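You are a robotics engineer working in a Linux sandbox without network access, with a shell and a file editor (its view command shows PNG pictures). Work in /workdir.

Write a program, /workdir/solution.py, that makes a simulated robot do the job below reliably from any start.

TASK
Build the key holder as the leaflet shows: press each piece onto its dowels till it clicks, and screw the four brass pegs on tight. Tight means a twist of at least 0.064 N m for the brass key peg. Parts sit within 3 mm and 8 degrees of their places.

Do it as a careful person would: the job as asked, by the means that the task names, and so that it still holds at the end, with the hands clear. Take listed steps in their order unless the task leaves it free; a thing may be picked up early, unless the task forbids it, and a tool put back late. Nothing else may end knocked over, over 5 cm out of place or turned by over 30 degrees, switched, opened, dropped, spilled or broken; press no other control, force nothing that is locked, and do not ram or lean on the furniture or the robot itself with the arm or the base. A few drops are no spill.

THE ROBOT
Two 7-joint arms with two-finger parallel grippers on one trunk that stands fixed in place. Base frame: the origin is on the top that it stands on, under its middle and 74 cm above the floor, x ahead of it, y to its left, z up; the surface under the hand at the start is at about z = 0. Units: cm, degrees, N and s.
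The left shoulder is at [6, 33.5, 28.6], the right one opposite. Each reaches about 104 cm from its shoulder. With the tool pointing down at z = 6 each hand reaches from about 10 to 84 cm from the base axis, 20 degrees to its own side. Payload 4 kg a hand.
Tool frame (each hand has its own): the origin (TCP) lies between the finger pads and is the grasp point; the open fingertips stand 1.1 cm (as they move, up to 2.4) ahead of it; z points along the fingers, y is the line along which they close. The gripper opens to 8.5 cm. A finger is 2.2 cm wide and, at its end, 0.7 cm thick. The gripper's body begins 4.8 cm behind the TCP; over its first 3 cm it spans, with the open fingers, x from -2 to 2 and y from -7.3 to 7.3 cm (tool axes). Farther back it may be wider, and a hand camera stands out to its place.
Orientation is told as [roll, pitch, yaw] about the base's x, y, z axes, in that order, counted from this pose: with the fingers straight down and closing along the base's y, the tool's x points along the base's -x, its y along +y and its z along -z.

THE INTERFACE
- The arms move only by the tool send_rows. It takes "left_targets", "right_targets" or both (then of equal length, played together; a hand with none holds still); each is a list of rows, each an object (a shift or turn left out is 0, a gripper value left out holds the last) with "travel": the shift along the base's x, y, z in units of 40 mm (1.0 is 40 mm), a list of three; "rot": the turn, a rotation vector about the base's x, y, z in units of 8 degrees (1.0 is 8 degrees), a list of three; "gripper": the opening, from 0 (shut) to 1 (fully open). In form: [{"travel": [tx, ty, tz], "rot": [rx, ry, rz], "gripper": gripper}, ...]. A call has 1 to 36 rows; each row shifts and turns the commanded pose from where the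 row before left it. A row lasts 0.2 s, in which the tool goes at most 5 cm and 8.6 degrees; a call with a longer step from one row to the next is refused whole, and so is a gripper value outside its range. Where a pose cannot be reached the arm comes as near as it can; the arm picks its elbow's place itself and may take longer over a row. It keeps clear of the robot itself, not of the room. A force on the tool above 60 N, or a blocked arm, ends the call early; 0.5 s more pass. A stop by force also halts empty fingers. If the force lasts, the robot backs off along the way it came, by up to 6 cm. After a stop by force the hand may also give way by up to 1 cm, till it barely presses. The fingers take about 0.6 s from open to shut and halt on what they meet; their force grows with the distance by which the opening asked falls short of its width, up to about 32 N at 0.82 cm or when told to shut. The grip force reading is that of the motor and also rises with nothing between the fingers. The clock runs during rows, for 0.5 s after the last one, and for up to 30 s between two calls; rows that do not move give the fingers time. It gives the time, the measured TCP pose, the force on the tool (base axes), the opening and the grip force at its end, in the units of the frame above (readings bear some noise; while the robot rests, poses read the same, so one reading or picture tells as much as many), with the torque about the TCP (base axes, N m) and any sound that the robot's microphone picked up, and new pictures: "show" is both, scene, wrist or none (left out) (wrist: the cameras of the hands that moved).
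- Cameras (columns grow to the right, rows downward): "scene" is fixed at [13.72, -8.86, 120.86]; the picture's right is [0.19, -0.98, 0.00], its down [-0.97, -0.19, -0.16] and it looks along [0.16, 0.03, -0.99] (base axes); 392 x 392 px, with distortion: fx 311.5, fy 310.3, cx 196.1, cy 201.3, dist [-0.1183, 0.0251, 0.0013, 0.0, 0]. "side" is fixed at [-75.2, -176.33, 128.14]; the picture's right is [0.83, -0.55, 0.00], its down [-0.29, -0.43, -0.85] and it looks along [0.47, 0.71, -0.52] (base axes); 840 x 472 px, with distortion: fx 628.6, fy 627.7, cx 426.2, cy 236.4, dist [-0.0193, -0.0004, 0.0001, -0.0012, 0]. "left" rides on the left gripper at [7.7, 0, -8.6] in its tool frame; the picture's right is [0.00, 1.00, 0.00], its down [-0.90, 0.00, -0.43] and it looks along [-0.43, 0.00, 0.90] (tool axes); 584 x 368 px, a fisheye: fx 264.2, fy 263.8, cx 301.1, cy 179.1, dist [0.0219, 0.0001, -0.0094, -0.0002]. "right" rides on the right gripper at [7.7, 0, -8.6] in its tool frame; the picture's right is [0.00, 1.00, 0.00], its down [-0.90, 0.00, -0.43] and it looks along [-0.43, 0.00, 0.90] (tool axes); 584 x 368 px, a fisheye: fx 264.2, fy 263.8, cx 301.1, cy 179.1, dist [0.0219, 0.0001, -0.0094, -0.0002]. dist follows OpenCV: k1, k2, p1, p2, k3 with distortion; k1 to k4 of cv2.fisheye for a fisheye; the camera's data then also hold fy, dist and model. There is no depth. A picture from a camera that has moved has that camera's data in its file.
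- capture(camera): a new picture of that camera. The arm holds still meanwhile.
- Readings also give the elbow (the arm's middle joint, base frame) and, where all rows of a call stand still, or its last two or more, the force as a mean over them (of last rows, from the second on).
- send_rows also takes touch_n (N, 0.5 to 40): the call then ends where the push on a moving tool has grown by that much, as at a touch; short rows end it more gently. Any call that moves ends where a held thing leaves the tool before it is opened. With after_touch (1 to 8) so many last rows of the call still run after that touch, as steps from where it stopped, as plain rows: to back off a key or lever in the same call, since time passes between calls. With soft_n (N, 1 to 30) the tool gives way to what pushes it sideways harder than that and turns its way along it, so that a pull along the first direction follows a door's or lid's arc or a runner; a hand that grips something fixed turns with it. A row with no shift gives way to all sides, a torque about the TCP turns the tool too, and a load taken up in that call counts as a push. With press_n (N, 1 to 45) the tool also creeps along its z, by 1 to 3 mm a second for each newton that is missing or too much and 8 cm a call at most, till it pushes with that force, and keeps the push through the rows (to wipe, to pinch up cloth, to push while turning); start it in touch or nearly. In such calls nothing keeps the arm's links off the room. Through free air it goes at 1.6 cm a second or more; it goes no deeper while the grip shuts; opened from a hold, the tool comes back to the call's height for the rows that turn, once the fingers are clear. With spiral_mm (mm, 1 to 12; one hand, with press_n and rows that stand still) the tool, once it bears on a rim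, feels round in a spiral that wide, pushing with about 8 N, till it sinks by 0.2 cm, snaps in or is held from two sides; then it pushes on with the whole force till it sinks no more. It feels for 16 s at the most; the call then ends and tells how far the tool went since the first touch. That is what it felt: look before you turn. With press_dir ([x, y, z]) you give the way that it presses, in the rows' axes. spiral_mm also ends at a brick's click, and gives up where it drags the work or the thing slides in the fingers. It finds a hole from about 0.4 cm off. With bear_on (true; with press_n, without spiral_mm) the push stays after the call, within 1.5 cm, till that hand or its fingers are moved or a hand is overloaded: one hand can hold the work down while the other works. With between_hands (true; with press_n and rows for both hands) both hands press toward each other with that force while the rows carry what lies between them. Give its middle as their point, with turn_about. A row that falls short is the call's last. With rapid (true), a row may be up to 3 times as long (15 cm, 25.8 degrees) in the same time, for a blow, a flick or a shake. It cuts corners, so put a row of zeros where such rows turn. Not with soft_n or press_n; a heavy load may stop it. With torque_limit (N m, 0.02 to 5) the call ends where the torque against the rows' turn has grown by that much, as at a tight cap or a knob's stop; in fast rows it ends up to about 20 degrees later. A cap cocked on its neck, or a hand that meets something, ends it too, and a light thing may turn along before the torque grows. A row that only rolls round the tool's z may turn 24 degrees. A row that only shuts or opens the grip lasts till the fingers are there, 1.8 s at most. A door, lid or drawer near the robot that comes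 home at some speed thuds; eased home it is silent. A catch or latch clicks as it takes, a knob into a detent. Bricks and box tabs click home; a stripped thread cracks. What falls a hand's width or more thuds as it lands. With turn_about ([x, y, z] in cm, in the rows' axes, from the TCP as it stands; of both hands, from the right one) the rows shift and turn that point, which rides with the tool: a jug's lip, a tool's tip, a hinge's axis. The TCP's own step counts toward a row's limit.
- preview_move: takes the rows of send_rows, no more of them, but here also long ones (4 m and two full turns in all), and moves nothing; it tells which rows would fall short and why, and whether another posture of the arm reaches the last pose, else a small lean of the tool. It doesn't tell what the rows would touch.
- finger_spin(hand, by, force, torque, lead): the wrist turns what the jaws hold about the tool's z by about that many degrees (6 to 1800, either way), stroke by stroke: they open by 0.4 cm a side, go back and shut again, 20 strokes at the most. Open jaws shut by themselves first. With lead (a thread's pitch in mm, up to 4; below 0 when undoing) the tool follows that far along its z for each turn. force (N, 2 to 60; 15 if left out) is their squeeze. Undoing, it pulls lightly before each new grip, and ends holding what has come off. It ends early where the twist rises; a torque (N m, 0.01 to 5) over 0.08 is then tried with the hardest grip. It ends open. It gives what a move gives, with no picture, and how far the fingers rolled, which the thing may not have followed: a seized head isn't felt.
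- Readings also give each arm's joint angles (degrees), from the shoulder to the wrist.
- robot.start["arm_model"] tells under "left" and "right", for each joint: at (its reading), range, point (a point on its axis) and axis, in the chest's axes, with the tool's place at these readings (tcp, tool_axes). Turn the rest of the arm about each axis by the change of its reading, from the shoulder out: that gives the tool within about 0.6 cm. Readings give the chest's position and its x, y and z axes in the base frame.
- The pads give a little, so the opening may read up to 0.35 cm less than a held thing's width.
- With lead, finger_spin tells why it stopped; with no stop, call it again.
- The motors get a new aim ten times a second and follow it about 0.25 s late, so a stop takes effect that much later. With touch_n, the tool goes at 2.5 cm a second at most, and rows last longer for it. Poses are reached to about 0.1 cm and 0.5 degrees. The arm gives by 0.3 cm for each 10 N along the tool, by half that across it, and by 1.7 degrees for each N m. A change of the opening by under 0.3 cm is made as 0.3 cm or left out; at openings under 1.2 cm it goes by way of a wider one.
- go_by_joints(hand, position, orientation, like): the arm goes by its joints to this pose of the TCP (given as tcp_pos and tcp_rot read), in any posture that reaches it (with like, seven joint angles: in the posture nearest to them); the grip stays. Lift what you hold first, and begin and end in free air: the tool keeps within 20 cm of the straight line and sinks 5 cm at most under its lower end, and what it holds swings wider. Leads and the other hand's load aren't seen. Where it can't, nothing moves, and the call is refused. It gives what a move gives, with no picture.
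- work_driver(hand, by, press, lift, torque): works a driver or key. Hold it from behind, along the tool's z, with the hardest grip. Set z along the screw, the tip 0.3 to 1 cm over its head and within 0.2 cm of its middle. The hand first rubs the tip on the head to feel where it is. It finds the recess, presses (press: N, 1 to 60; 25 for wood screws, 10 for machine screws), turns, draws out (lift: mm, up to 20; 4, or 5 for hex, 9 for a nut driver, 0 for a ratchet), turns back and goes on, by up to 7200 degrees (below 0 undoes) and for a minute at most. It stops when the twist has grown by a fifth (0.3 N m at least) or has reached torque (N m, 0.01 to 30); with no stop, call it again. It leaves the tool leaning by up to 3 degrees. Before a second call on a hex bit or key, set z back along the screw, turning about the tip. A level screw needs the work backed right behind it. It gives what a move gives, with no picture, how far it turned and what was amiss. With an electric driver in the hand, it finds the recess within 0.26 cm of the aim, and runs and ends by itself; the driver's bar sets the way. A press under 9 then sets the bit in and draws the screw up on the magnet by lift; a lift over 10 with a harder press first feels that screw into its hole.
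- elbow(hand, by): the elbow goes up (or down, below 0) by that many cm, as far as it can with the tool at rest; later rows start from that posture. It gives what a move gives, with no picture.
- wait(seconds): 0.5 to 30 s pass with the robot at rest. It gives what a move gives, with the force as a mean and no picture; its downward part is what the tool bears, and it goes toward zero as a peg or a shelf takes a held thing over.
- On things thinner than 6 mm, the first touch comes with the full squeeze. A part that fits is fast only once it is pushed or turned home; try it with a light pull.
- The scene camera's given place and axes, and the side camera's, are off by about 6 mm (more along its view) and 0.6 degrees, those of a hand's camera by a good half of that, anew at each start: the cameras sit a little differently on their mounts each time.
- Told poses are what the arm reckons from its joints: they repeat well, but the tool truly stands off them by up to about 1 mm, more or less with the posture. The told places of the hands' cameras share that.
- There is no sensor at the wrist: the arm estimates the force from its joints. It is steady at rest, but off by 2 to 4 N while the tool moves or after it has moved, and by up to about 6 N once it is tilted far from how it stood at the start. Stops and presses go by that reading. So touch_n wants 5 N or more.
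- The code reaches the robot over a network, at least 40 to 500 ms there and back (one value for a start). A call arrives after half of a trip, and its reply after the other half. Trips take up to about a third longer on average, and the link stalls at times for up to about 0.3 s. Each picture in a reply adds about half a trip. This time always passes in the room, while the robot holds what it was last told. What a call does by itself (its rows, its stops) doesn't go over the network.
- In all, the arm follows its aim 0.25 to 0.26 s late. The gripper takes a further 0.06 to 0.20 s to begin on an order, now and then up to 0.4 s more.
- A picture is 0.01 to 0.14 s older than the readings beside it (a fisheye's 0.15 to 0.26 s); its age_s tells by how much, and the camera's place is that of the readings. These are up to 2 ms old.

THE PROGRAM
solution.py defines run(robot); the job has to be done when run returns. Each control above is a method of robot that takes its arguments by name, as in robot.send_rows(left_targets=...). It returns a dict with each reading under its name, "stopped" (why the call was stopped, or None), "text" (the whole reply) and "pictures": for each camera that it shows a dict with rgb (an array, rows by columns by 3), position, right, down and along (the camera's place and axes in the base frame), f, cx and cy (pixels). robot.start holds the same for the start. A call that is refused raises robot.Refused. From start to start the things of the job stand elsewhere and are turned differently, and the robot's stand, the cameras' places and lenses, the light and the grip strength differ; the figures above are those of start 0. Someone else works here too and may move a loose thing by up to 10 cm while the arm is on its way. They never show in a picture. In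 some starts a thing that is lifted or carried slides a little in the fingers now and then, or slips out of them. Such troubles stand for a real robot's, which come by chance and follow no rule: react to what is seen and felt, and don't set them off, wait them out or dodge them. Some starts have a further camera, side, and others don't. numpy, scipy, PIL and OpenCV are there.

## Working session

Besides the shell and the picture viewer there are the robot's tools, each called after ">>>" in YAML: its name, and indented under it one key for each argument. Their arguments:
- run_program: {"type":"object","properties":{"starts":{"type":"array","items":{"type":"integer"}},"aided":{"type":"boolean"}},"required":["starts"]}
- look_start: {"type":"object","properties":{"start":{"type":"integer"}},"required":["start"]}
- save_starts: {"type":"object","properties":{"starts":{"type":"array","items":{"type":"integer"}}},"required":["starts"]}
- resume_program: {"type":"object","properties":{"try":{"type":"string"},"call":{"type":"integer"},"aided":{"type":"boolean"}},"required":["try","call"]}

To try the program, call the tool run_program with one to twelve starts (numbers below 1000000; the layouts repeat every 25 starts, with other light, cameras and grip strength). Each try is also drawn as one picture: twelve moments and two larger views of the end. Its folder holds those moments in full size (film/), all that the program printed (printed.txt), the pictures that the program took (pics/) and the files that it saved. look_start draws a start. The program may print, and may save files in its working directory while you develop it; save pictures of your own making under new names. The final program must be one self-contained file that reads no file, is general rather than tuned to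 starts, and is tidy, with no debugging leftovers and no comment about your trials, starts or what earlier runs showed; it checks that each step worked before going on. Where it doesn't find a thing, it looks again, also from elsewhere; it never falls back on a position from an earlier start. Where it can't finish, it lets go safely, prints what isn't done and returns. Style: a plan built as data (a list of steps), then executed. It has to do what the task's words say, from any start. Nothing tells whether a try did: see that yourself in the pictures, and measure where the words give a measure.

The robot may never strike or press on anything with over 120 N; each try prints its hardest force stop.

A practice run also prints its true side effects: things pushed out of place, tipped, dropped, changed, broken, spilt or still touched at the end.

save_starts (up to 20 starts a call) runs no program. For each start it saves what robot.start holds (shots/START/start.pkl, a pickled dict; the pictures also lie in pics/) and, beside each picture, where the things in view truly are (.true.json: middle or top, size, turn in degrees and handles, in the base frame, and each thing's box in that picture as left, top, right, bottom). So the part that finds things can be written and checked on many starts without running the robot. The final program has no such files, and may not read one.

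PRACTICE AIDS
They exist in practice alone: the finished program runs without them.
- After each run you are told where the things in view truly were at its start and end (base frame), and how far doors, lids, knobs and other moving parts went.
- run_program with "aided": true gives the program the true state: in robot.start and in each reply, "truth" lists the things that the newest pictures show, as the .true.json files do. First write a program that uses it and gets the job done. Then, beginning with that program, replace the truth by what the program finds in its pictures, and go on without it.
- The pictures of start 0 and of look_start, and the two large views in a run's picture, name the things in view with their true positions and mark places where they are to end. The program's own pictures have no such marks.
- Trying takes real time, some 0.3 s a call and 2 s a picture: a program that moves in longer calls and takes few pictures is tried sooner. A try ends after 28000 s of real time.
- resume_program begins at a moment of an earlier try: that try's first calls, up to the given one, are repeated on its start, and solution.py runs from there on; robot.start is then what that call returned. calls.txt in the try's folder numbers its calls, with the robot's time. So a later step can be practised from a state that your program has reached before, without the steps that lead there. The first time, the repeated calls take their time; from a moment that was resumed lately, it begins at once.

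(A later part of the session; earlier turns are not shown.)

```bash
cd /workdir; cat src/a_geom.py src/b_kit.py src/bb_gripper.py src/c_view.py
```

```text
"""Builds the key holder: pieces are pressed onto their dowels, pegs screwed onto their studs.

Lengths are in cm and angles in degrees. Poses are 4 x 4 matrices in the base frame.
"""
import math
from contextlib import suppress
from dataclasses import dataclass, replace
from functools import cached_property, lru_cache
from itertools import chain, islice, permutations, product

import cv2
import numpy as np
from scipy.optimize import least_squares
from scipy.sparse.csgraph import dijkstra
from scipy.spatial import ConvexHull
from scipy.spatial.distance import cdist
from scipy.spatial.transform import Rotation


# ---------------------------------------------------------------------------------------------
# Poses
# ---------------------------------------------------------------------------------------------

def shift(x=0.0, y=0.0, z=0.0):
    pose = np.eye(4)
    pose[:3, 3] = x, y, z
    return pose


def turn(x=0.0, y=0.0, z=0.0):
    """The turn with this rotation vector."""
    pose = np.eye(4)
    pose[:3, :3] = cv2.Rodrigues(np.radians(np.array([x, y, z], float)))[0]
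    return pose


def inverse(pose):
    return np.linalg.inv(pose)


def apply(pose, points):
    return np.asarray(points, float) @ pose[:3, :3].T + pose[:3, 3]


def rotvec(pose):
    return np.degrees(cv2.Rodrigues(np.ascontiguousarray(pose[:3, :3]))[0].ravel())


def heading(vector):
    return math.degrees(math.atan2(vector[1], vector[0]))


def angle_between(u, v):
    return math.degrees(math.acos(np.clip(np.dot(u, v) / math.sqrt(np.dot(u, u) * np.dot(v, v)), -1, 1)))


def wrap(angle, period=360.0):
    return (angle + period / 2) % period - period / 2


def unit(vectors):
    return vectors / np.maximum(np.linalg.norm(vectors, axis=-1, keepdims=True), 1e-9)


def grid(*ranges):
    return np.stack(np.meshgrid(*ranges, indexing="ij"), axis=-1).reshape(-1, len(ranges))


def nudged(pose, step, axes=np.eye(3)):
    """The pose shifted by step[:3] and turned about its own origin by step[3:], in these axes."""
    out = turn(*(axes @ step[3:])) @ pose
    out[:3, 3] = pose[:3, 3] + axes @ step[:3]
    return out


def difference(pose, other):
    """The step for nudged() that leads from other to pose."""
    return np.r_[pose[:3, 3] - other[:3, 3], rotvec(pose @ inverse(other))]


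def distance(pose, other):
    """How far apart two poses are on the table."""
    return float(np.linalg.norm(pose[:2, 3] - other[:2, 3]))


def alike(pose, other):
    """Whether two poses are much the same, apart from their height."""
    return distance(pose, other) < 3 and np.linalg.norm(difference(pose, other)[3:]) < 14


def spun(pose, angle):
    """The pose turned about the vertical through its origin."""
    return nudged(pose, np.array([0, 0, 0, 0, 0, angle]))


def levelled(pose, axis):
    """The pose tilted about its origin so that this axis of its own points up."""
    upward = pose[:3, :3] @ axis
    return nudged(pose, np.r_[0, 0, 0, unit(np.cross(upward, UP)) * angle_between(upward, UP)])


UP = np.array([0.0, 0.0, 1.0])
DOWN = turn(y=180)


# ---------------------------------------------------------------------------------------------
# Shapes
# ---------------------------------------------------------------------------------------------

def rectangle(width, length, x=0.0, y=0.0):
    return np.array([(1, -1), (1, 1), (-1, 1), (-1, -1)]) * (width / 2, length / 2) + (x, y)


def circle(radius, x=0.0, y=0.0, corners=24):
    angles = np.arange(corners) * 2 * math.pi / corners
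    return radius * np.c_[np.cos(angles), np.sin(angles)] + (x, y)


def mirrored(*half):
    """A closed outline from the corners of its right half, given from the bottom up."""
    return np.array([*half, *[(-x, y) for x, y in reversed(half)]], float)


class Solid:
    """An outline, scaled by a profile of (scale, z), with marks painted on its top.

    It keeps points along its edges, each with the edge's direction, the normals of the two faces
    that meet there, and a weight: the length that it stands for, less on long edges.
    """
    CELL = 0.05

    def __init__(self, outline, profile, marks=(), spacing=0.25):
        self.outline = np.array(outline, float)
        self.scales, self.levels = np.array(profile, float).T
        self.top = self.levels[-1]
        rings = np.array([np.c_[self.outline * s, np.full(len(outline), z)] for s, z in profile])
        self.corners = rings.reshape(-1, 3)
        self.size = np.ptp(self.corners, axis=0)
        sides = zip(self.outline, np.roll(self.outline, -1, axis=0))
        rim = np.concatenate([np.linspace(a, b, math.ceil(math.dist(a, b) / 2), endpoint=False) for a, b in sides])
        self.skin = np.array([np.c_[rim * np.interp(z, self.levels, self.scales), np.full(len(rim), z)]
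                              for z in np.linspace(self.levels[0], self.top, 14)])
        following = np.roll(rings, -1, axis=1)
        walls = unit(np.cross(following[:-1] - rings[:-1], rings[1:] - rings[:-1]))
        caps = np.tile(UP, (1, len(outline), 1))
        faces = np.concatenate([-caps, walls, caps])
        edges = []
        for i, j in np.ndindex(*rings.shape[:2]):
            edges.append((rings[i, j], following[i, j], faces[i, j], faces[i + 1, j]))
            if i + 1 < len(rings):
                edges.append((rings[i, j], rings[i + 1, j], walls[i, j - 1], walls[i, j]))
        for mark in marks:
            mark = np.c_[mark, np.full(len(mark), self.top)]
            edges += [(a, b, UP, UP) for a, b in zip(mark, np.roll(mark, -1, axis=0))][:1 if len(mark) == 2 else None]
        rows = []
        for a, b, first, second in edges:
            weight = min(math.dist(a, b), 20 * spacing)
            count = max(1, round(weight / spacing))
            rows += [np.r_[a + (b - a) * (k + 0.5) / count, unit(b - a), first, second, weight / count] for k in range(count)]
        self.edges = np.array(rows)
        self.origin = self.outline.min(axis=0) - 2 * self.CELL
        cells = (self.outline - self.origin) / self.CELL
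        self.mask = np.zeros(np.ceil(cells.max(axis=0))[::-1].astype(int) + 3, np.uint8)
        cv2.fillPoly(self.mask, [np.round(cells).astype(np.int32)], 1)

    def contains(self, points):
        scale = np.interp(points[..., 2], self.levels, self.scales)
        cells = np.round((points[..., :2] / scale[..., None] - self.origin) / self.CELL).astype(int)
        cells = np.clip(cells, 0, np.array(self.mask.shape[::-1]) - 1)
        within = (points[..., 2] > self.levels[0]) & (points[..., 2] < self.top)
        return within & (self.mask[cells[..., 1], cells[..., 0]] > 0)


def slab(outline, height, marks=()):
    """A flat piece cut to this outline, with its origin at half height."""
    return Solid(outline, [(1, -height / 2), (1, height / 2)], marks)


BOARD_TOP = 1.2
DOWEL_HEIGHT = 0.8
BOARD = Solid([(12.5, -6.4), (12.5, 20.6), (-12.5, 14.6), (-12.5, -6.4)], [(1, 0), (1, BOARD_TOP)], spacing=1.0)
DOWEL = Solid(circle(1, corners=12), [(0.3, 0), (0.3, 0.7), (0.22, DOWEL_HEIGHT)], spacing=0.3)
STUD = Solid(circle(1, corners=12), [(0.27, 0), (0.27, 0.8)], spacing=0.3)
BATTENS = [apply(shift(x, y, 0.55) @ turn(z=angle), slab(rectangle(length, 1.6), 1.1).corners)
           for x, y, angle, length in ((-13.3, 3.6, 90, 17), (13.3, 3.6, 90, 17), (0, -7.2, 0, 20), (-0.3, 18.4, 13.5, 16))]


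# ---------------------------------------------------------------------------------------------
# The kit, as the leaflet shows it. Board frame: x to the right, y toward the roof.
# ---------------------------------------------------------------------------------------------

@dataclass(eq=False)
class Kind:
    name: str
    solid: Solid
    tint: tuple                     # its mean colour, as in View.tints
    period: float                   # it looks the same after a turn of so many degrees
    holes: list
    holds: list                     # where it is gripped: x, y, and the turn of the fingers' line from y
    lying: np.ndarray = None        # its pose on the table when it lies on its side
    bare: tuple = None              # the colour of its sides and underside, where that differs

    @property
    def height(self):
        return self.solid.size[2]

    @property
    def round(self):
        return self.holds is ALL_ROUND

    @cached_property
    def surface(self):
        return filled(self.solid.corners, 0.6)

    @property
    def rests(self):
        """The poses in which it is laid out on the table, each with its period."""
        standing = (shift(z=self.height / 2), self.period)
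        return [standing] if self.lying is None else [standing, (self.lying, self.period or 360)]


def pair(x, y):
    return [(-x, -y), (x, y)]


def bar(name, length, height, tint, hole, offsets):
    holds = [(x, 0, 0) for x in sorted({0, *offsets, *(-x for x in offsets)})]
    return Kind(name, slab(rectangle(length, 1.4), height), tint, 180, pair(hole, 0), holds, shift(z=0.7) @ turn(x=90))


ALL_ROUND = [(0, 0, angle) for angle in range(0, 180, 15)]
PANES = [rectangle(1.35, 1.35, *middle) for middle in rectangle(1.72, 1.72)]
MESH_PITCH = 0.55
OVEN = [rectangle(2.65, 1.75, 0, -0.65), rectangle(5.7, 0.5, 0, 1.5)]

WINDOW = Kind("window", slab(rectangle(4.2, 4.2), 1.6, PANES), (-0.3, -0.2, 0.23), 90, pair(1.1, 0), [(0, 0, 0), (0, 0, 90)],
              bare=(-0.5, -0.5, 0.4))
DOOR = Kind("door", slab(rectangle(4.2, 8.4), 1.6), (-0.7, -0.4, -0.26), 180, pair(0, 2.6), [(0, 0, 90)])
SIEVE = Kind("sieve", slab(circle(1.9, corners=36), 1.6), (0.1, 0.09, 0.07), 90, [(0, 0)], ALL_ROUND, bare=(-0.1, 0.18, 0.22))
PESTLE = Kind("pestle", slab(mirrored((0.5, -2.9), (0.8, -2.5), (0.8, -1.2), (0.5, -0.5), (0.5, 0.5), (0.8, 1.2), (0.8, 2.5), (0.5, 2.9)), 1.8),
              (-0.85, 0.19, 0.09), 180, pair(0, 1.8), [(0, 0, 90)])
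POT = Kind("pot", slab(mirrored((1.1, -1.3), (1.8, -0.6), (1.9, 0.2), (1.4, 1.3)), 2.0),
           (-1.1, 0.07, 0.03), 360, pair(0.8, 0), [(0, 0, 0)])
MORTAR = Kind("mortar", slab(mirrored((1.7, -2.2), (1.7, -1.5), (1.0, -0.7), (1.83, 0.6), (1.9, 2.2)), 2.2),
              (-0.35, 0.03, 0.0), 360, pair(0, 1.5), [(0, 1.2, 90)])
STOVE = Kind("stove", slab(rectangle(6.0, 3.8), 2.2, OVEN), (-0.75, 0.76, 0.1), 360, pair(1.8, 0), [(0, 0, 90)])
JAR = Kind("water jar", slab(mirrored((0.85, -1.9), (1.5, -0.8), (1.5, 0.4), (0.7, 1.2), (0.9, 1.9)), 2.0),
           (-0.4, 0.58, 0.3), 360, pair(0, 0.7), [(0, -0.2, 90)])
CHEESE = Kind("cheese", slab(circle(1.3), 1.8), (-0.15, 0.16, 0.74), 0, [(0, 0)], ALL_ROUND)
ROOF = bar("roof", 26.6, 4.0, (-0.95, 0.09, 0.06), 10, [4.3])
LEDGE = bar("ledge", 24.0, 3.2, (-0.68, 0.4, 0.27), 9, [3.15, 4.1])
SHELF = bar("shelf", 8.8, 2.6, (-0.7, 0.4, 0.28), 2.8, [2.2])
BARS = (ROOF, LEDGE, SHELF)
LONG = (ROOF, LEDGE)
PEG = Kind("brass peg", Solid(circle(1), [(0.88, -1.7), (0.88, -0.63), (0.55, -0.5), (0.55, 0.31), (1, 0.6), (1, 1.45), (0.78, 1.7)]),
           (-0.5, 0.25, 0.61), 0, [(0, 0)], ALL_ROUND, shift(z=0.95) @ turn(y=-88))


@dataclass(eq=False)
class Step:
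    page: int
    kind: Kind
    place: tuple                    # x, y and turn on the board

    @property
    def seat(self):
        x, y, angle = self.place
        return shift(x, y, BOARD_TOP + self.kind.height / 2) @ turn(z=angle)

    @property
    def pins(self):
        pin = STUD if self.kind is PEG else DOWEL
        return [(pin, self.seat @ shift(x, y, -self.kind.height / 2)) for x, y in self.kind.holes]


PLAN = [
    Step(2, WINDOW, (8.4, 13.6, 0)),
    Step(2, DOOR, (8.4, 5.0, 0)),
    Step(2, PEG, (-9, -4.2, 0)),
    Step(2, PEG, (-3, -4.2, 0)),
    Step(2, PEG, (3, -4.2, 0)),
    Step(2, PEG, (9, -4.2, 0)),
    Step(3, SIEVE, (1.4, 13.8, 0)),
    Step(3, PESTLE, (0.2, 8.2, 0)),
    Step(3, POT, (-7.8, 6.0, 0)),
    Step(3, MORTAR, (0.2, 3.0, 0)),
    Step(3, STOVE, (-7.8, 2.7, 0)),
    Step(4, ROOF, (0, 16.8, 13.5)),
    Step(4, LEDGE, (0, 0, 0)),
    Step(4, SHELF, (-7.2, 9.2, 0)),
    Step(4, JAR, (-4.8, 11.9, 0)),
    Step(4, CHEESE, (-9.8, 11.3, 0)),
]


# ---------------------------------------------------------------------------------------------
# The gripper's shape, in the tool frame
# ---------------------------------------------------------------------------------------------

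CAMERA = np.array([7.7, 0.0, -8.6])


def fingertip(width):
    """How far the fingertips stand ahead of the TCP at this opening."""
    return math.sqrt(5.72 ** 2 - (width / 2 - 0.5) ** 2) - 3.27


def box(xs, ys, zs):
    return np.array([(x, y, z) for x in xs for y in ys for z in zs], float)


def gripper_pieces(width):
    """The corners of the palm and of each finger's pad and links."""
    half, tip = width / 2, fingertip(width)
    finger = [(1.1, [(half, tip), (half + 0.75, tip), (half + 0.8, tip - 3.8), (half, tip - 3.8)]),
              (0.8, [(half + 0.7, tip - 1.3), (half + 1.25, tip - 1.4), (half + 1.5, tip - 3.8), (half + 0.7, tip - 3.8)]),
              (1.4, [(half + 0.2, tip - 3.7), (half + 1.5, tip - 3.7), (half + 3.2, tip - 4.7), (half + 3.2, tip - 5.6),
                     (6.8, -8.8), (3.0, -8.8), (half + 0.2, tip - 4.9)]),
              (1.95, [(half + 0.1, tip - 4.1), (half + 1.2, tip - 4.0), (half + 1.4, tip - 4.8), (2.0, -8.0), (0.7, -7.6)])]
    pieces = [np.array([(x, side * y, z) for x in (-thick, thick) for y, z in outline])
              for side in (-1, 1) for thick, outline in finger]
    return [*pieces, np.r_[box((-3.1, 3.1), (-3.6, 3.6), (-10, -6.6)), box((-2, 2), (-2, 2), [-4.8])]]


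def drum(radius, low, high, x=0.0, y=0.0):
    return np.array([(*corner, z) for corner in circle(radius, x, y, 12) for z in (low, high)])


def limb(radius, start, end):
    """The corners of a rounded rod."""
    ball = radius * unit(np.r_[np.eye(3), -np.eye(3), box((-1, 1), (-1, 1), (-1, 1))])
    return np.r_[start + ball, end + ball]


def filled(corners, spacing):
    """Points on the surface of the convex body with these corners."""
    points = []
    for a, b, c in corners[ConvexHull(corners).simplices]:
        count = math.ceil(max(np.linalg.norm([b - a, c - a, c - b], axis=1)) / spacing)
        shares = np.array([(i, j) for i in range(count + 1) for j in range(count + 1 - i)]) / count
        points.append(a + shares @ np.array([b - a, c - a]))
    points = np.concatenate([corners, *points])
    first = np.unique(np.round(points / (0.7 * spacing)), axis=0, return_index=True)[1]
    return np.r_[corners, points[first]]


WRIST_PIECES = [drum(3.9, -26, -10), drum(5.0, -35, -26), box((-5.6, 3), (-2, 2), (-12, -8.3)),
                box((3, 9.7), (-2, 2), (-12, -8.2)), box((3, 7.4), (-4.7, 4.7), (-16.7, -13.8))]
WRIST_SHAPE = np.concatenate([filled(piece, 1.5) for piece in WRIST_PIECES])


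def hand_shape(width):
    """Points on the fingers, the camera and the wrist."""
    return rounded_hand_shape(math.ceil(width * 5) / 5)


@lru_cache(maxsize=None)
def rounded_hand_shape(width):
    pieces = gripper_pieces(width)
    return np.concatenate([WRIST_SHAPE, *(filled(piece, 0.4 if piece[:, 2].min() > -3 else 1.0) for piece in pieces)])
< truncated lines 361-369 >
...lf.high = corners.min(axis=0), corners.max(axis=0)


def gaps(points, hulls, enough=2.0):
    """The gap between the points and each of the obstacles, as far as it is below enough."""
    found, low, high = np.full(len(hulls), enough), points.min(axis=0) - enough, points.max(axis=0) + enough
    for index, hull in enumerate(hulls):
        if (low < hull.high).all() and (high > hull.low).all():
            near = points[((points > hull.low - enough) & (points < hull.high + enough)).all(axis=1)]
            found[index] = (near @ hull.planes[:, :3].T + hull.planes[:, 3]).max(axis=1).min(initial=enough)
    return found


def clearance(points, hulls, enough=2.0):
    return gaps(points, hulls, enough).min(initial=enough)


# ---------------------------------------------------------------------------------------------
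# Pictures, and fitting shapes to them
# ---------------------------------------------------------------------------------------------

def sample(image, pixels):
    flat = pixels.reshape(len(pixels), -1, 2).astype(np.float32)
    values = cv2.remap(image, flat[..., 0], flat[..., 1], cv2.INTER_LINEAR, borderMode=cv2.BORDER_REPLICATE)
    return values.reshape(pixels.shape[:-1] + image.shape[2:])


class View:
    """A camera's picture; mount is the correction of the camera's told pose."""
    DIRECTIONS = 12
    ANGLES = np.linspace(0, 1.5, 600)

    def __init__(self, picture, mount=np.eye(4)):
        left, _, right = np.linalg.svd(np.array([picture[k] for k in ("right", "down", "along")], float).T)
        self.picture = picture
        self.told = shift(*picture["position"])
        self.told[:3, :3] = left @ right
        self.pose = self.told @ mount
        self.focal = np.array([picture["f"], picture["fy"]])
        self.centre = np.array([picture["cx"], picture["cy"]])
        lens = np.array(picture["dist"], float)
        radii, lens = (self.ANGLES, lens[:4]) if picture["model"] == "fisheye" else (np.tan(self.ANGLES), lens[[0, 1, 4]])
        self.radii = np.maximum.accumulate(radii * np.polyval([*lens[::-1], 1.0], radii ** 2))
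        self.image = cv2.GaussianBlur(np.asarray(picture["rgb"], np.float32), (0, 0), 0.6)
        self.pixels = np.dstack(np.indices(self.image.shape[:2])[::-1]).astype(np.float32)
        self.free = np.linalg.norm((self.pixels - self.centre) / self.focal, axis=2) < 1.1
        self.free[:3] = self.free[-3:] = self.free[:, :3] = self.free[:, -3:] = False

    @property
    def eye(self):
        return self.pose[:3, 3]

    def from_above(self, point, scale, reach):
        """What a camera in this place would show round a point if it looked straight down, at this scale."""
        half = math.ceil(reach * scale)
        rows, columns = (np.indices((2 * half + 1,) * 2) - half) / scale
        pixels = self.project(point + np.dstack([columns, -rows, 0 * rows]))
        x, y, z = (self.eye - point) * scale
        image = sample(cv2.GaussianBlur(self.image, (0, 0), 0.2 * self.scale(point) / scale), pixels)
        view = View({"rgb": image, "position": self.eye, "right": (1, 0, 0), "down": (0, -1, 0), "along": -UP,
                     "f": z, "fy": z, "cx": half + x, "cy": half - y, "model": "pinhole", "dist": np.zeros(5)})
        view.free, view.source = self.shows(pixels), pixels
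        return view

    def project(self, points):
        local = (points - self.eye) @ self.pose[:3, :3]
        aside = np.hypot(local[..., 0], local[..., 1]) + 1e-9
        radius = np.interp(np.arctan2(aside, local[..., 2]), self.ANGLES, self.radii)
        return local[..., :2] * (radius / aside)[..., None] * self.focal + self.centre

    def rays(self, pixels):
        """The directions of these pixels in the camera's frame."""
        flat = (pixels - self.centre) / self.focal
        angle = np.interp(np.linalg.norm(flat, axis=-1, keepdims=True), self.radii, self.ANGLES)
        return np.concatenate([unit(flat) * np.sin(angle), np.cos(angle)], axis=-1)

    @cached_property
    def all_rays(self):
        return self.rays(self.pixels).astype(np.float32)

    def on_level(self, pixels, z):
        """Where the rays of these pixels meet the level z."""
        rays = self.rays(pixels) @ self.pose[:3, :3].T
        return self.eye + rays * (z - self.eye[2]) / np.minimum(rays[..., 2:], -0.05)

    def scale(self, point):
        """Pixels to the cm at this point."""
        return self.focal[0] / np.linalg.norm(point - self.eye)

    def hidden_by(self, corners, margin=0.0):
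        """The pixels whose rays meet the convex body with these corners, grown by the margin."""
        corners = apply(inverse(self.pose), corners)
        middle = corners.mean(axis=0)
        radius = np.linalg.norm(corners - middle, axis=1).max() + 2 * margin
        pixels = self.all_rays @ middle > (math.sqrt(middle @ middle - radius ** 2) if middle @ middle > radius ** 2 else -math.inf)
        planes = Hull(corners).planes.astype(np.float32)
        slopes = planes[:, :3] @ self.all_rays[pixels].T + 1e-12
        depths = (margin - planes[:, 3:]) / slopes
        pixels[pixels] = np.where(slopes < 0, depths, 0).max(axis=0) < np.where(slopes > 0, depths, 1e6).min(axis=0)
        return pixels

    def silhouette(self, solid, pose):
        """The pixels that a solid in this pose takes up."""
        mask = np.zeros(self.free.shape, np.uint8)
        rings = np.round(self.project(apply(pose, solid.skin)) * 8).astype(np.int32)
        for ring in rings:
            cv2.fillPoly(mask, [ring], 1, shift=3)
        return mask > 0

    def shows(self, pixels, mask=None):
        cells = np.clip(np.round(pixels).astype(int), 0, np.array(self.free.shape[::-1]) - 1)
        return (self.free if mask is None else mask)[cells[..., 1], cells[..., 0]]

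    @cached_property
    def edges(self):
        """For each direction, how clearly an edge with that normal runs through each pixel."""
        logs = np.log(self.image + 25)
        gx, gy = (cv2.Sobel(logs, cv2.CV_32F, *d, scale=1 / 8) for d in ((1, 0), (0, 1)))
        xx, xy, yy = (cv2.GaussianBlur((a * b).mean(axis=2), (0, 0), 0.8) for a, b in ((gx, gx), (gx, gy), (gy, gy)))
        strength = np.sqrt(np.hypot(xx - yy, 2 * xy))
        strength = strength ** 2 / (strength ** 2 + 0.02 ** 2)
        normal = 0.5 * np.arctan2(2 * xy, xx - yy)
        return np.array([strength * np.cos(normal - k * math.pi / self.DIRECTIONS) ** 8
                         for k in range(self.DIRECTIONS)], np.float32)

    @cached_property
    def tints(self):
        """Each pixel's lightness, redness and yellowness, as logarithms against the grey table top."""
        red, green, blue = np.moveaxis(np.log(self.image + 10), 2, 0)
        tints = np.dstack([(red + green + blue) / 3, red - green, green - blue])
        tone = np.array([math.log(135), 0, 0], np.float32)
        for width in ((0.7, 0.2, 0.2), (0.35, 0.07, 0.07), (0.3, 0.05, 0.05)):
            grey = (np.abs(tints - tone) < width).all(axis=2) & self.free
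            if grey.sum() > 500:
                tone = np.median(tints[grey], axis=0)
        return tints - tone


def visible_edges(view, bodies, blockers=(), depth=True):
    """Points, directions and lengths of the edges that the camera sees of (solid, pose) bodies."""
    found = []
    for solid, pose in bodies:
        edges = solid.edges
        sight = unit(apply(inverse(pose), view.eye) - edges[:, :3])
        first, second = (sight * edges[:, 6:9]).sum(axis=1), (sight * edges[:, 9:12]).sum(axis=1)
        bend = (edges[:, 6:9] * edges[:, 9:12]).sum(axis=1)
        wide = np.minimum(first, second) * view.scale(pose[:3, 3]) > 2.5
        keep = (first * second < 0) | (wide & ((bend < 0.75) | (bend > 0.9999)) & (solid not in (DOWEL, STUD)))
        keep &= np.abs((sight * edges[:, 3:6]).sum(axis=1)) < 0.93
        edges, sight = edges[keep], sight[keep]
        if depth and solid not in (DOWEL, STUD, BOARD):
            start = edges[:, :3] + 0.08 * unit(edges[:, 6:9] + edges[:, 9:12])
            path = start[:, None] + sight[:, None] * np.arange(0.2, 3.5, 0.25)[:, None]
            edges = edges[~solid.contains(path).any(axis=1)]
        found.append(np.c_[apply(pose, edges[:, :3]), edges[:, 3:6] @ pose[:3, :3].T, edges[:, 12]])
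    found = np.concatenate(found)
    sight = unit(view.eye - found[:, :3])
    for solid, pose in blockers:
        near = np.linalg.norm(found[:, :3] - pose[:3, 3], axis=1) < np.linalg.norm(solid.size) / 2 + 6
        path = found[near, None, :3] + sight[near, None] * np.arange(0.4, 7, 0.3)[:, None]
        near[near] = solid.contains(apply(inverse(pose), path)).any(axis=1)
        found, sight = found[~near], sight[~near]
    return found[:, :3], found[:, 3:6], found[:, 6]


def image_normals(view, points, directions):
    pixels = view.project(points)
    along = unit(view.project(points + 0.01 * directions) - pixels)
    return pixels, np.c_[-along[:, 1], along[:, 0]]


def edge_strengths(view, pixels, normals, steps):
    """How clearly edges with these normals run through the pixels, when shifted by these steps down and across."""
    bins = np.round(np.arctan2(normals[:, 1], normals[:, 0]) * View.DIRECTIONS / math.pi).astype(int) % View.DIRECTIONS
    cells = np.round(pixels).astype(int)
    columns = np.clip(cells[:, 0, None] + steps, 0, view.free.shape[1] - 1)
    rows = np.clip(cells[:, 1, None] + steps, 0, view.free.shape[0] - 1)
    return view.edges[bins[:, None, None], rows[:, :, None], columns[:, None, :]]


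def lengthwise(view, solid, pose):
    """The pose of a bar, moved along its x to where its long edges begin and end in the picture."""
    points, directions, _ = visible_edges(view, [(solid, pose)], depth=False)
    lines = np.unique(np.round(apply(inverse(pose), points[np.abs(directions @ pose[:3, 0]) > 0.99])[:, 1:], 2), axis=0)
    span, spare = round(solid.size[0] * 10), 50
    stations = (np.arange(span + 2 * spare) + 0.5 - span / 2 - spare) / 10
    scores = -0.01 * np.abs(np.arange(-spare, spare + 1))
    for y, z in lines:
        pixels, normals = image_normals(view, apply(pose, grid(stations, [y], [z])), pose[:3, 0])
        strengths, shown = edge_strengths(view, pixels, normals, (-1, 0, 1)).max(axis=(1, 2)), view.shows(pixels)
        if shown[spare:-spare].any():
            usual = np.median(strengths[spare:-spare][shown[spare:-spare]])
            scores += usual * np.convolve(shown * (np.minimum(strengths, usual) - usual / 2), np.ones(span), "valid")
    return pose @ shift((scores.argmax() - spare) / 10)


def best_shift(view, bodies, reach, weights=1.0):
    """The shift in pixels at which the edges of the bodies match the picture best, and how well."""
    points, directions, lengths = visible_edges(view, bodies, depth=False)
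    pixels, normals = image_normals(view, points, directions)
    shown = np.flatnonzero(view.shows(pixels))
    if len(shown) < max(8, 0.3 * len(points)):
        return np.zeros(2), 0.0
    shown = shown[::max(1, len(shown) // 90)]
    steps = np.arange(-reach, reach + 1)
    values = edge_strengths(view, pixels[shown], normals[shown], steps)
    scores = weights * np.tensordot(lengths[shown] / lengths[shown].sum(), values, 1)
    row, column = np.unravel_index(scores.argmax(), scores.shape)
    return steps[[column, row]].astype(float), float(scores[row, column])


def shifted_in_picture(view, pose, pixels):
    """The pose moved on its level so that its origin moves by these pixels."""
    origin = pose[:3, 3]
    return shift(*(view.on_level(view.project(origin) + pixels, origin[2]) - origin)) @ pose


@dataclass
class Fit:
    pose: np.ndarray
    support: float          # the share of the expected edges that the picture bears out
    seen: float             # the share of them that lies in the picture's free part
    spread: np.ndarray      # covariance of the step for nudged()


def refine(view, bodies, pose, slack, axes=np.eye(3), blockers=(), windows=(2.5, 2.0, 1.5, 1.0, 1.0, 0.8)):
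    """Moves a group of bodies, given in the frame pose, onto the picture's edges.

    slack says how far the pose may be off, as a step for nudged() in these axes.
    """
    slack = np.maximum(np.array(slack, float), 1e-4)
    start, total = pose, np.zeros(6)
    offsets = np.arange(-6, 6.1, 0.5)
    local = None
    for count, window in enumerate(windows):
        if count in (0, 2):
            points, directions, lengths = visible_edges(view, [(s, pose @ p) for s, p in bodies], blockers)
            shown = view.shows(view.project(points))
            if shown.sum() < 8:
                return Fit(pose, 0.0, 0.0, np.diag(slack ** 2))
            seen = lengths[shown].sum() / lengths.sum()
            local, axial, lengths = apply(inverse(pose), points[shown]), directions[shown] @ pose[:3, :3], lengths[shown]
        points = apply(pose, local)
        pixels, normals = image_normals(view, points, axial @ pose[:3, :3].T)
        along = np.c_[normals[:, 1], -normals[:, 0]]
        probes = (pixels[:, None, None] + normals[:, None, None] * offsets[:, None, None]
                  + along[:, None, None] * np.array([-1.0, 0, 1.0])[:, None])
        colours = sample(view.image, probes).mean(axis=2)
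        light = (colours + 10) ** 1.6
        slope = np.sqrt(((light[:, 2:] - light[:, :-2]) ** 2).mean(axis=2))
        contrast = np.sqrt(((colours[:, 2:] - colours[:, :-2]) ** 2).mean(axis=2)) / (colours[:, 1:-1].mean(axis=2) + 25)
        clarity = contrast / (contrast + 0.035)
        peaks = (slope[:, 1:-1] >= slope[:, :-2]) & (slope[:, 1:-1] > slope[:, 2:])
        at = (peaks * clarity[:, 1:-1] ** 2 * np.exp(-0.5 * (offsets[2:-2] / window) ** 2)).argmax(axis=1) + 1
        index = np.arange(len(at))
        before, peak, after = (slope[index, at + k] for k in (-1, 0, 1))
        miss = offsets[at + 1] + np.clip(0.25 * (before - after) / np.minimum(before - 2 * peak + after, -1e-6), -0.3, 0.3)
        clear = clarity[index, at] * peaks[index, at - 1]
        pull = np.stack([((view.project(points + 0.01 * axis) - pixels) * normals).sum(axis=1) / 0.01
                         for axis in axes.T], axis=1)
        jacobian = np.c_[pull, np.cross((points - pose[:3, 3]) @ axes, pull) * math.pi / 180]
        worth = clear ** 2 * np.minimum(1.0, lengths * view.scale(pose[:3, 3]) / 6) / 0.4 ** 2
        step = np.zeros(6)
        for _ in range(4):
            weights = worth / (1 + ((miss - jacobian @ step) / (0.6 * window)) ** 2) ** 2
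            information = (jacobian.T * weights) @ jacobian + np.diag(slack ** -2)
            step = np.linalg.solve(information, (jacobian.T * weights) @ miss - total / slack ** 2)
        total += step
        pose = nudged(start, total, axes)
    sharp = contrast[index, at] - np.percentile(contrast, 40, axis=1)
    agree = np.clip((sharp - 0.008) / 0.02, 0, 1) * np.exp(-0.5 * ((miss - jacobian @ step) / 0.9) ** 2)
    return Fit(pose, float(np.average(agree, weights=lengths)), float(seen), np.linalg.inv(information))
```

```bash
cd /workdir; cat src/d_hand.py src/e_room.py
```

```text
# ---------------------------------------------------------------------------------------------
# The arms
# ---------------------------------------------------------------------------------------------

CRUISE = 6.3                        # a height that clears the parts and the finished board


class Setback(Exception):
    """Something did not go as meant; the step can be tried anew."""


class Impasse(Exception):
    """The job cannot be finished."""


class NoWay(Setback):
    """There is no free way to a pose; the hand has not moved."""


def line(start, goal, step=3.0, swing=8.0):
    """The poses on the straight way from start to goal."""
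    change = difference(goal, start)
    count = max(1, math.ceil(np.linalg.norm(change[:3]) / step), math.ceil(np.linalg.norm(change[3:]) / swing))
    return [nudged(start, change * (k + 1) / count) for k in range(count)]


def rows_through(start, poses):
    steps = [difference(pose, before) for before, pose in zip([start, *poses], poses)]
    return [{"travel": (step[:3] / 4).tolist(), "rot": (step[3:] / 8).tolist()} for step in steps]


class Link:
    """The robot and its latest readings."""

    def __init__(self, robot):
        self.robot = robot
        self.reading = robot.start
        self.clicks = 0

    def call(self, control, **arguments):
        try:
            reply = getattr(self.robot, control)(**arguments)
        except self.robot.Refused as refusal:
            raise Setback(f"{control} was refused: {refusal}") from refusal
        if "left_tcp_pos" in reply:
            self.reading = reply
        self.clicks += any(sound in str(reply.get("heard")) for sound in ("snap", "click"))
        return reply


class Hand:
    """One arm. It moves in polar coordinates round its shoulder, in which no joint winds up."""
    UPPER_ARM, FOREARM, WRIST = 42.1, 31.4, 31.0
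    SWIVELS = circle(1, corners=72)[:37]
    OPEN = 8.5

    def __init__(self, link, name):
        self.link, self.name = link, name
        self.side = 1 if name == "left" else -1
        x, y, _ = link.reading["arm_model"][name]["point"][0]
        self.shoulder = np.array(link.reading["chest position"]) + (x, y, 0)
        self.mount = np.eye(4)      # the correction of the camera's told pose
        self.board = None           # the board's pose as this arm reckons it
        self.holding = None
        self.held = None            # the held part's pose in the tool frame

    def read(self, what):
        return self.link.reading[f"{self.name}_{what}"]

    @property
    def pose(self):
        pose = shift(*self.read("tcp_pos"))
        pose[:3, :3] = Rotation.from_euler("xyz", self.read("tcp_rot"), degrees=True).as_matrix()
        return pose @ DOWN

    @property
    def width(self):
        return self.read("width")

    def polar(self, pose):
        """Bearing, radius, height, the tool's twist from the bearing, and its lean."""
        offset = pose[:3, 3] - self.shoulder
        bearing = heading(offset)
        local = turn(z=-bearing) @ pose
        lean = unit(np.array([local[1, 2], -local[0, 2], 0])) * angle_between(-UP, local[:3, 2])
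        twist = self.side * heading(-(turn(*-lean) @ local)[:3, 0]) % 360
        return np.array([bearing, math.hypot(*offset[:2]), pose[2, 3], twist, lean[0], lean[1]])

    def from_polar(self, bearing, radius, z, twist, lean_x=0.0, lean_y=0.0):
        return (shift(*self.shoulder[:2], z) @ turn(z=bearing) @ shift(radius)
                @ turn(lean_x, lean_y) @ turn(z=self.side * twist) @ DOWN)

    def present_polar(self):
        place = self.polar(self.pose)
        expected = 180 - self.read("joint angles")[6]
        place[3] = expected + wrap(place[3] - expected)
        return place

    def arc(self, start, goal):
        """The places on the way between two places in polar coordinates."""
        probes = [self.from_polar(*place) for place in np.linspace(start, goal, 7)]
        steps = np.array([difference(b, a) for a, b in zip(probes, probes[1:])])
        longest = max(np.linalg.norm(steps[:, :3], axis=1).max() / 4.0, np.linalg.norm(steps[:, 3:], axis=1).max() / 8.0)
        return np.linspace(start, goal, math.ceil(6 * longest) + 1)

    def ways(self, ends, free):
        """Ways between two places in polar coordinates on which all places are free, the shortest first."""
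        stops = np.r_[ends, ends + (0, 0, 8, 0, 0, 0),
                      grid(self.side * np.arange(-80, 81, 20), (33, 45, 57), (9, 21), np.unique([*ends[:, 3], 180]), [0], [0])]
        bearing, radius, z, twist, *lean = np.moveaxis(stops[:, None] - stops, 2, 0)
        travel = np.linalg.norm([np.radians(bearing) * (stops[:, None, 1] + stops[:, 1]) / 2, radius, z], axis=0)
        lengths = 12 + travel + np.linalg.norm([bearing + self.side * twist, *lean], axis=0) / 3

        @lru_cache(maxsize=None)
        def passable(a, b):
            return all(map(free, self.arc(stops[a], stops[b])[::-1 if b == 1 else 1]))

        for _ in range(300):
            onward, legs = dijkstra(lengths.T, indices=1, return_predecessors=True)[1], []
            if onward[0] < 0:
                return
            while not legs or legs[-1][1] != 1:
                last = legs[-1][1] if legs else 0
                legs.append((last, onward[last]))
            blocked = next((leg for leg in legs if not passable(*leg)), None)
            if blocked is None:
                yield np.concatenate([self.arc(stops[a], stops[b]) for a, b in legs])
            lengths[blocked or legs[-1]] = math.inf
            if blocked and not free(stops[blocked[1]]):
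                lengths[:, blocked[1]] = math.inf

    def posture(self, pose, leeway=0):
        """About where the elbow will be and how far the arm will be rolled, or None if the pose is out of reach.

        The arm is taken to keep its joints' angles small. Poses at which the shoulder or the wrist
        would come near to flipping count as out of reach; leeway lets them come nearer.
        """
        reach = apply(pose, (0, 0, -self.WRIST)) - self.shoulder
        span = np.linalg.norm(reach)
        if not 25.3 < span < 72.4:
            return None
        ahead = (span ** 2 + self.UPPER_ARM ** 2 - self.FOREARM ** 2) / (2 * span)
        rise = 90 - angle_between(reach, UP)
        elbows = apply(turn(z=heading(reach)) @ turn(y=-rise), np.c_[np.full(len(self.SWIVELS), ahead),
                                                                    math.sqrt(self.UPPER_ARM ** 2 - ahead ** 2) * self.SWIVELS])
        limbs = unit(np.array(np.broadcast_arrays(UP, elbows, reach - elbows, pose[:3, 2])))
        hinges = np.array(np.broadcast_arrays((0, 1, 0), *unit(np.cross(limbs[:-1], limbs[1:])), -pose[:3, 1]))
        bends, rolls = (np.degrees(np.arccos(np.clip((axes[:-1] * axes[1:]).sum(axis=2), -1, 1))) for axes in (limbs, hinges))
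        best = ((bends ** 2).sum(axis=0) + (rolls ** 2).sum(axis=0)).argmin()
        if bends[0].min() < 10 - leeway / 2 or (rolls[1:, best] > (100 + leeway, 100 + leeway, 168 + leeway / 2)).any():
            return None
        if not min(22, 5 + angle_between(pose[:3, 2], -UP)) - leeway / 2 < bends[2, best] < 110:
            return None
        return self.shoulder + elbows[best], rolls[1:, best]

    def spine(self, pose):
        """Points along the arm when the tool is in this pose."""
        wrist, posture = apply(pose, (0, 0, -self.WRIST)), self.posture(pose, 10)
        joints = [self.shoulder, posture[0] if posture else wrist, wrist, pose[:3, 3]]
        return np.concatenate([np.linspace(a, b, 5)[1:] for a, b in zip(joints, joints[1:])])

    def can_follow(self, poses):
        poses = poses[(len(poses) - 1) % 3::3][:36]
        reply = self.link.call("preview_move", **{f"{self.name}_targets": rows_through(self.pose, poses)})
        return "every row is in reach" in reply["text"]

    def play(self, rows, **options):
        """Plays rows until they end or are stopped, and gives the last reply."""
        for first in range(0, len(rows), 36):
            reply = self.link.call("send_rows", **{f"{self.name}_targets": rows[first:first + 36]}, **options)
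            if self.holding:
                self.holding.pose = self.pose @ self.held
                if self.width < 0.5 or "left the tool" in (reply["stopped"] or ""):
                    self.link.call("wait", seconds=1.5)
                    raise Setback(f"the {self.holding.kind.name} slipped out of the fingers")
            if reply["stopped"]:
                break
        return reply

    def follow(self, poses, opening=None, rest=0, **options):
        rows = rows_through(self.pose, poses) + [{}] * rest
        if opening is not None:
            rows[0] = {**rows[0], "gripper": min(1.0, opening / self.OPEN)}
        return self.play(rows, **options)

    def move(self, goal, step=3.0, swing=8.0, **options):
        return self.follow(line(self.pose, goal, step, swing), **options)

    def settle(self, goal, gap=0.04, angle=0.25):
        """Goes to a pose close by and takes out what the joints' friction leaves."""
        for _ in range(4):
            miss = difference(goal, self.pose)
            if np.linalg.norm(miss[:3]) < gap and np.linalg.norm(miss[3:]) < angle:
                break
            self.move(goal, 1.0, 4.0, rest=1)

    def grip(self, opening):
        self.play([{"gripper": min(1.0, opening / self.OPEN)}, {}])

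    def release(self, margin):
        self.holding = None
        self.grip(self.width + margin)

    def shape(self, width):
        """Points on the hand and on what it holds, in the tool frame."""
        load = [apply(self.held, self.holding.kind.solid.edges[:, :3])] if self.holding else []
        return np.concatenate([hand_shape(width), *load])

    def over(self, pose):
        """The pose straight above this one in which the hand and its load are at cruising height, at any opening."""
        return shift(z=max(0, CRUISE - apply(pose, self.shape(1))[:, 2].min())) @ pose

    def rise(self):
        goal = self.over(self.pose)
        if goal[2, 3] > self.pose[2, 3] + 0.3:
            self.move(goal, 2.0, rest=1)

    def body(self):
        """The corners of the arm's foot, upper arm and forearm, and of the pieces of its wrist and gripper."""
        pose, elbow = self.pose, np.array(self.read("elbow"))
        return [drum(4.9, 0, self.shoulder[2], *self.shoulder[:2]), limb(6.5, self.shoulder, elbow),
                limb(6.0, elbow, apply(pose, (0, 0, -self.WRIST))),
                *(apply(pose, piece) for piece in WRIST_PIECES + gripper_pieces(self.width))]


# ---------------------------------------------------------------------------------------------
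# Finding the big things by their colours. A colour is a tint of View.tints and its tolerance.
# ---------------------------------------------------------------------------------------------

GREY = ((0, 0, 0), (0.45, 0.07, 0.07))
WOOD = ((0.25, 0.19, 0.36), (0.35, 0.08, 0.14))
PAPER = ((0.6, 0.04, 0.05), (0.4, 0.1, 0.12))

LEAFLET_SIZE, LEAFLET_LEAN, LEAFLET_DEPTH = (42.0, 29.7), 64.0, 20.0


def likeness(tints, colour):
    return 1 / (1 + (((tints - colour[0]) / colour[1]) ** 2).sum(axis=-1) ** 3)


def along_outline(outline, margin, count):
    """Points spread along a convex outline, this far outside of it."""
    sides = np.roll(outline, -1, axis=0) - outline
    shares = (np.arange(count) + 0.5) / count
    return np.concatenate([corner + shares[:, None] * side + margin * unit(side[::-1] * (1, -1))
                           for corner, side in zip(outline, sides)])


def raised(points, z=0.0):
    return np.c_[points, np.full(len(points), z)]


def match_colour(views, colour, inside, outside, frame, places, steps):
    """The pose at which the inside points have the colour and the others have not, and how clearly.

    places are the x, y and turn in the frame to begin with, and steps their spacing.
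    """
    maps = [np.dstack([view.free * likeness(view.tints, colour), view.free]).astype(np.float32) for view in views]
    points = np.r_[inside, outside]
    weights = np.r_[np.full(len(inside), 1 / len(inside)), np.full(len(outside), -1 / len(outside))]

    def scores(batch):
        flat = (points[:, 0] + 1j * points[:, 1]) * np.exp(1j * np.radians(batch[:, 2:])) + batch[:, :1] + 1j * batch[:, 1:2]
        world = apply(frame, np.dstack([flat.real, flat.imag, np.broadcast_to(points[:, 2], flat.shape)]))
        seen = sum(sample(image, view.project(world)) for view, image in zip(views, maps))
        return (seen[..., 0] + 0.003) / (seen[..., 1] + 0.01) @ weights

    steps = np.array(steps, float)
    for keep in (12, 6, 3, 1, 1):
        values = np.concatenate([scores(batch) for batch in np.array_split(places, len(places) // 2000 + 1)])
        best = places[np.argsort(-values)[:keep]]
        steps /= 2
        places = (best[:, None] + grid(*[[-2, -1, 0, 1, 2] if step else [0] for step in steps]) * steps).reshape(-1, 3)
    x, y, angle = best[0]
    return frame @ shift(x, y) @ turn(z=angle), values.max()


def find_board(views, near=None):
    inside = raised(np.r_[along_outline(BOARD.outline, -0.7, 6), along_outline(BOARD.outline, -2.5, 4)], BOARD_TOP)
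    outside = raised(np.r_[along_outline(BOARD.outline, 0.7, 6), along_outline(BOARD.outline, 2.5, 4)], BOARD_TOP)
    if near is None:
        return match_colour(views, WOOD, inside, outside, np.eye(4), grid(range(6, 70, 4), range(-48, 49, 4), range(0, 360, 15)), (4, 4, 15))
    return match_colour(views, WOOD, inside, outside, near, grid(range(-4, 5, 2), range(-4, 5, 2), range(-8, 9, 4)), (2, 2, 4))


def find_leaflet(views, board):
    """The pose of the middle of the leaflet's lower edge; it stands facing the board."""
    face = rectangle(*LEAFLET_SIZE, 0, LEAFLET_SIZE[1] / 2)
    inside, outside = (apply(turn(x=LEAFLET_LEAN), raised(np.r_[along_outline(face, 0.6 * side, 8), along_outline(face, 1.8 * side, 5)]))
                       for side in (-1, 1))
    return match_colour(views, PAPER, inside, outside, board, grid(range(-45, 46, 3), range(21, 52, 2), range(-24, 25, 6)), (3, 2, 6))


def find_table(views, board):
    """The lower and upper corner of the table top in the board's frame."""
    xs, ys = np.arange(-90, 90.1, 1.0), np.arange(-60, 75.1, 1.0)
    world = apply(board, raised(grid(xs, ys)))
    votes = []
    for view in views:
        pixels = view.project(world)
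        tints = sample(view.tints, pixels.reshape(len(xs), len(ys), 2))
        coloured = np.linalg.norm(tints[..., 1:], axis=2) > 0.25
        votes.append(view.shows(pixels).reshape(coloured.shape) * (likeness(tints, GREY) - coloured))
    votes = np.sign(np.round(np.sum(votes, axis=0)))

    def end(places, profile, side):
        beyond = side * places > 20
        return (places[beyond][::side])[np.cumsum(profile[beyond][::side] + 0.01).argmax()]

    low, high = np.array([-50, -20]), np.array([50, 40])
    for _ in range(2):
        across = votes[:, (ys > low[1]) & (ys < high[1])].mean(axis=1)
        along = votes[(xs > low[0]) & (xs < high[0])].mean(axis=0)
        low, high = (np.array([end(xs, across, side), end(ys, along, side)]) for side in (-1, 1))
    return low, high
```

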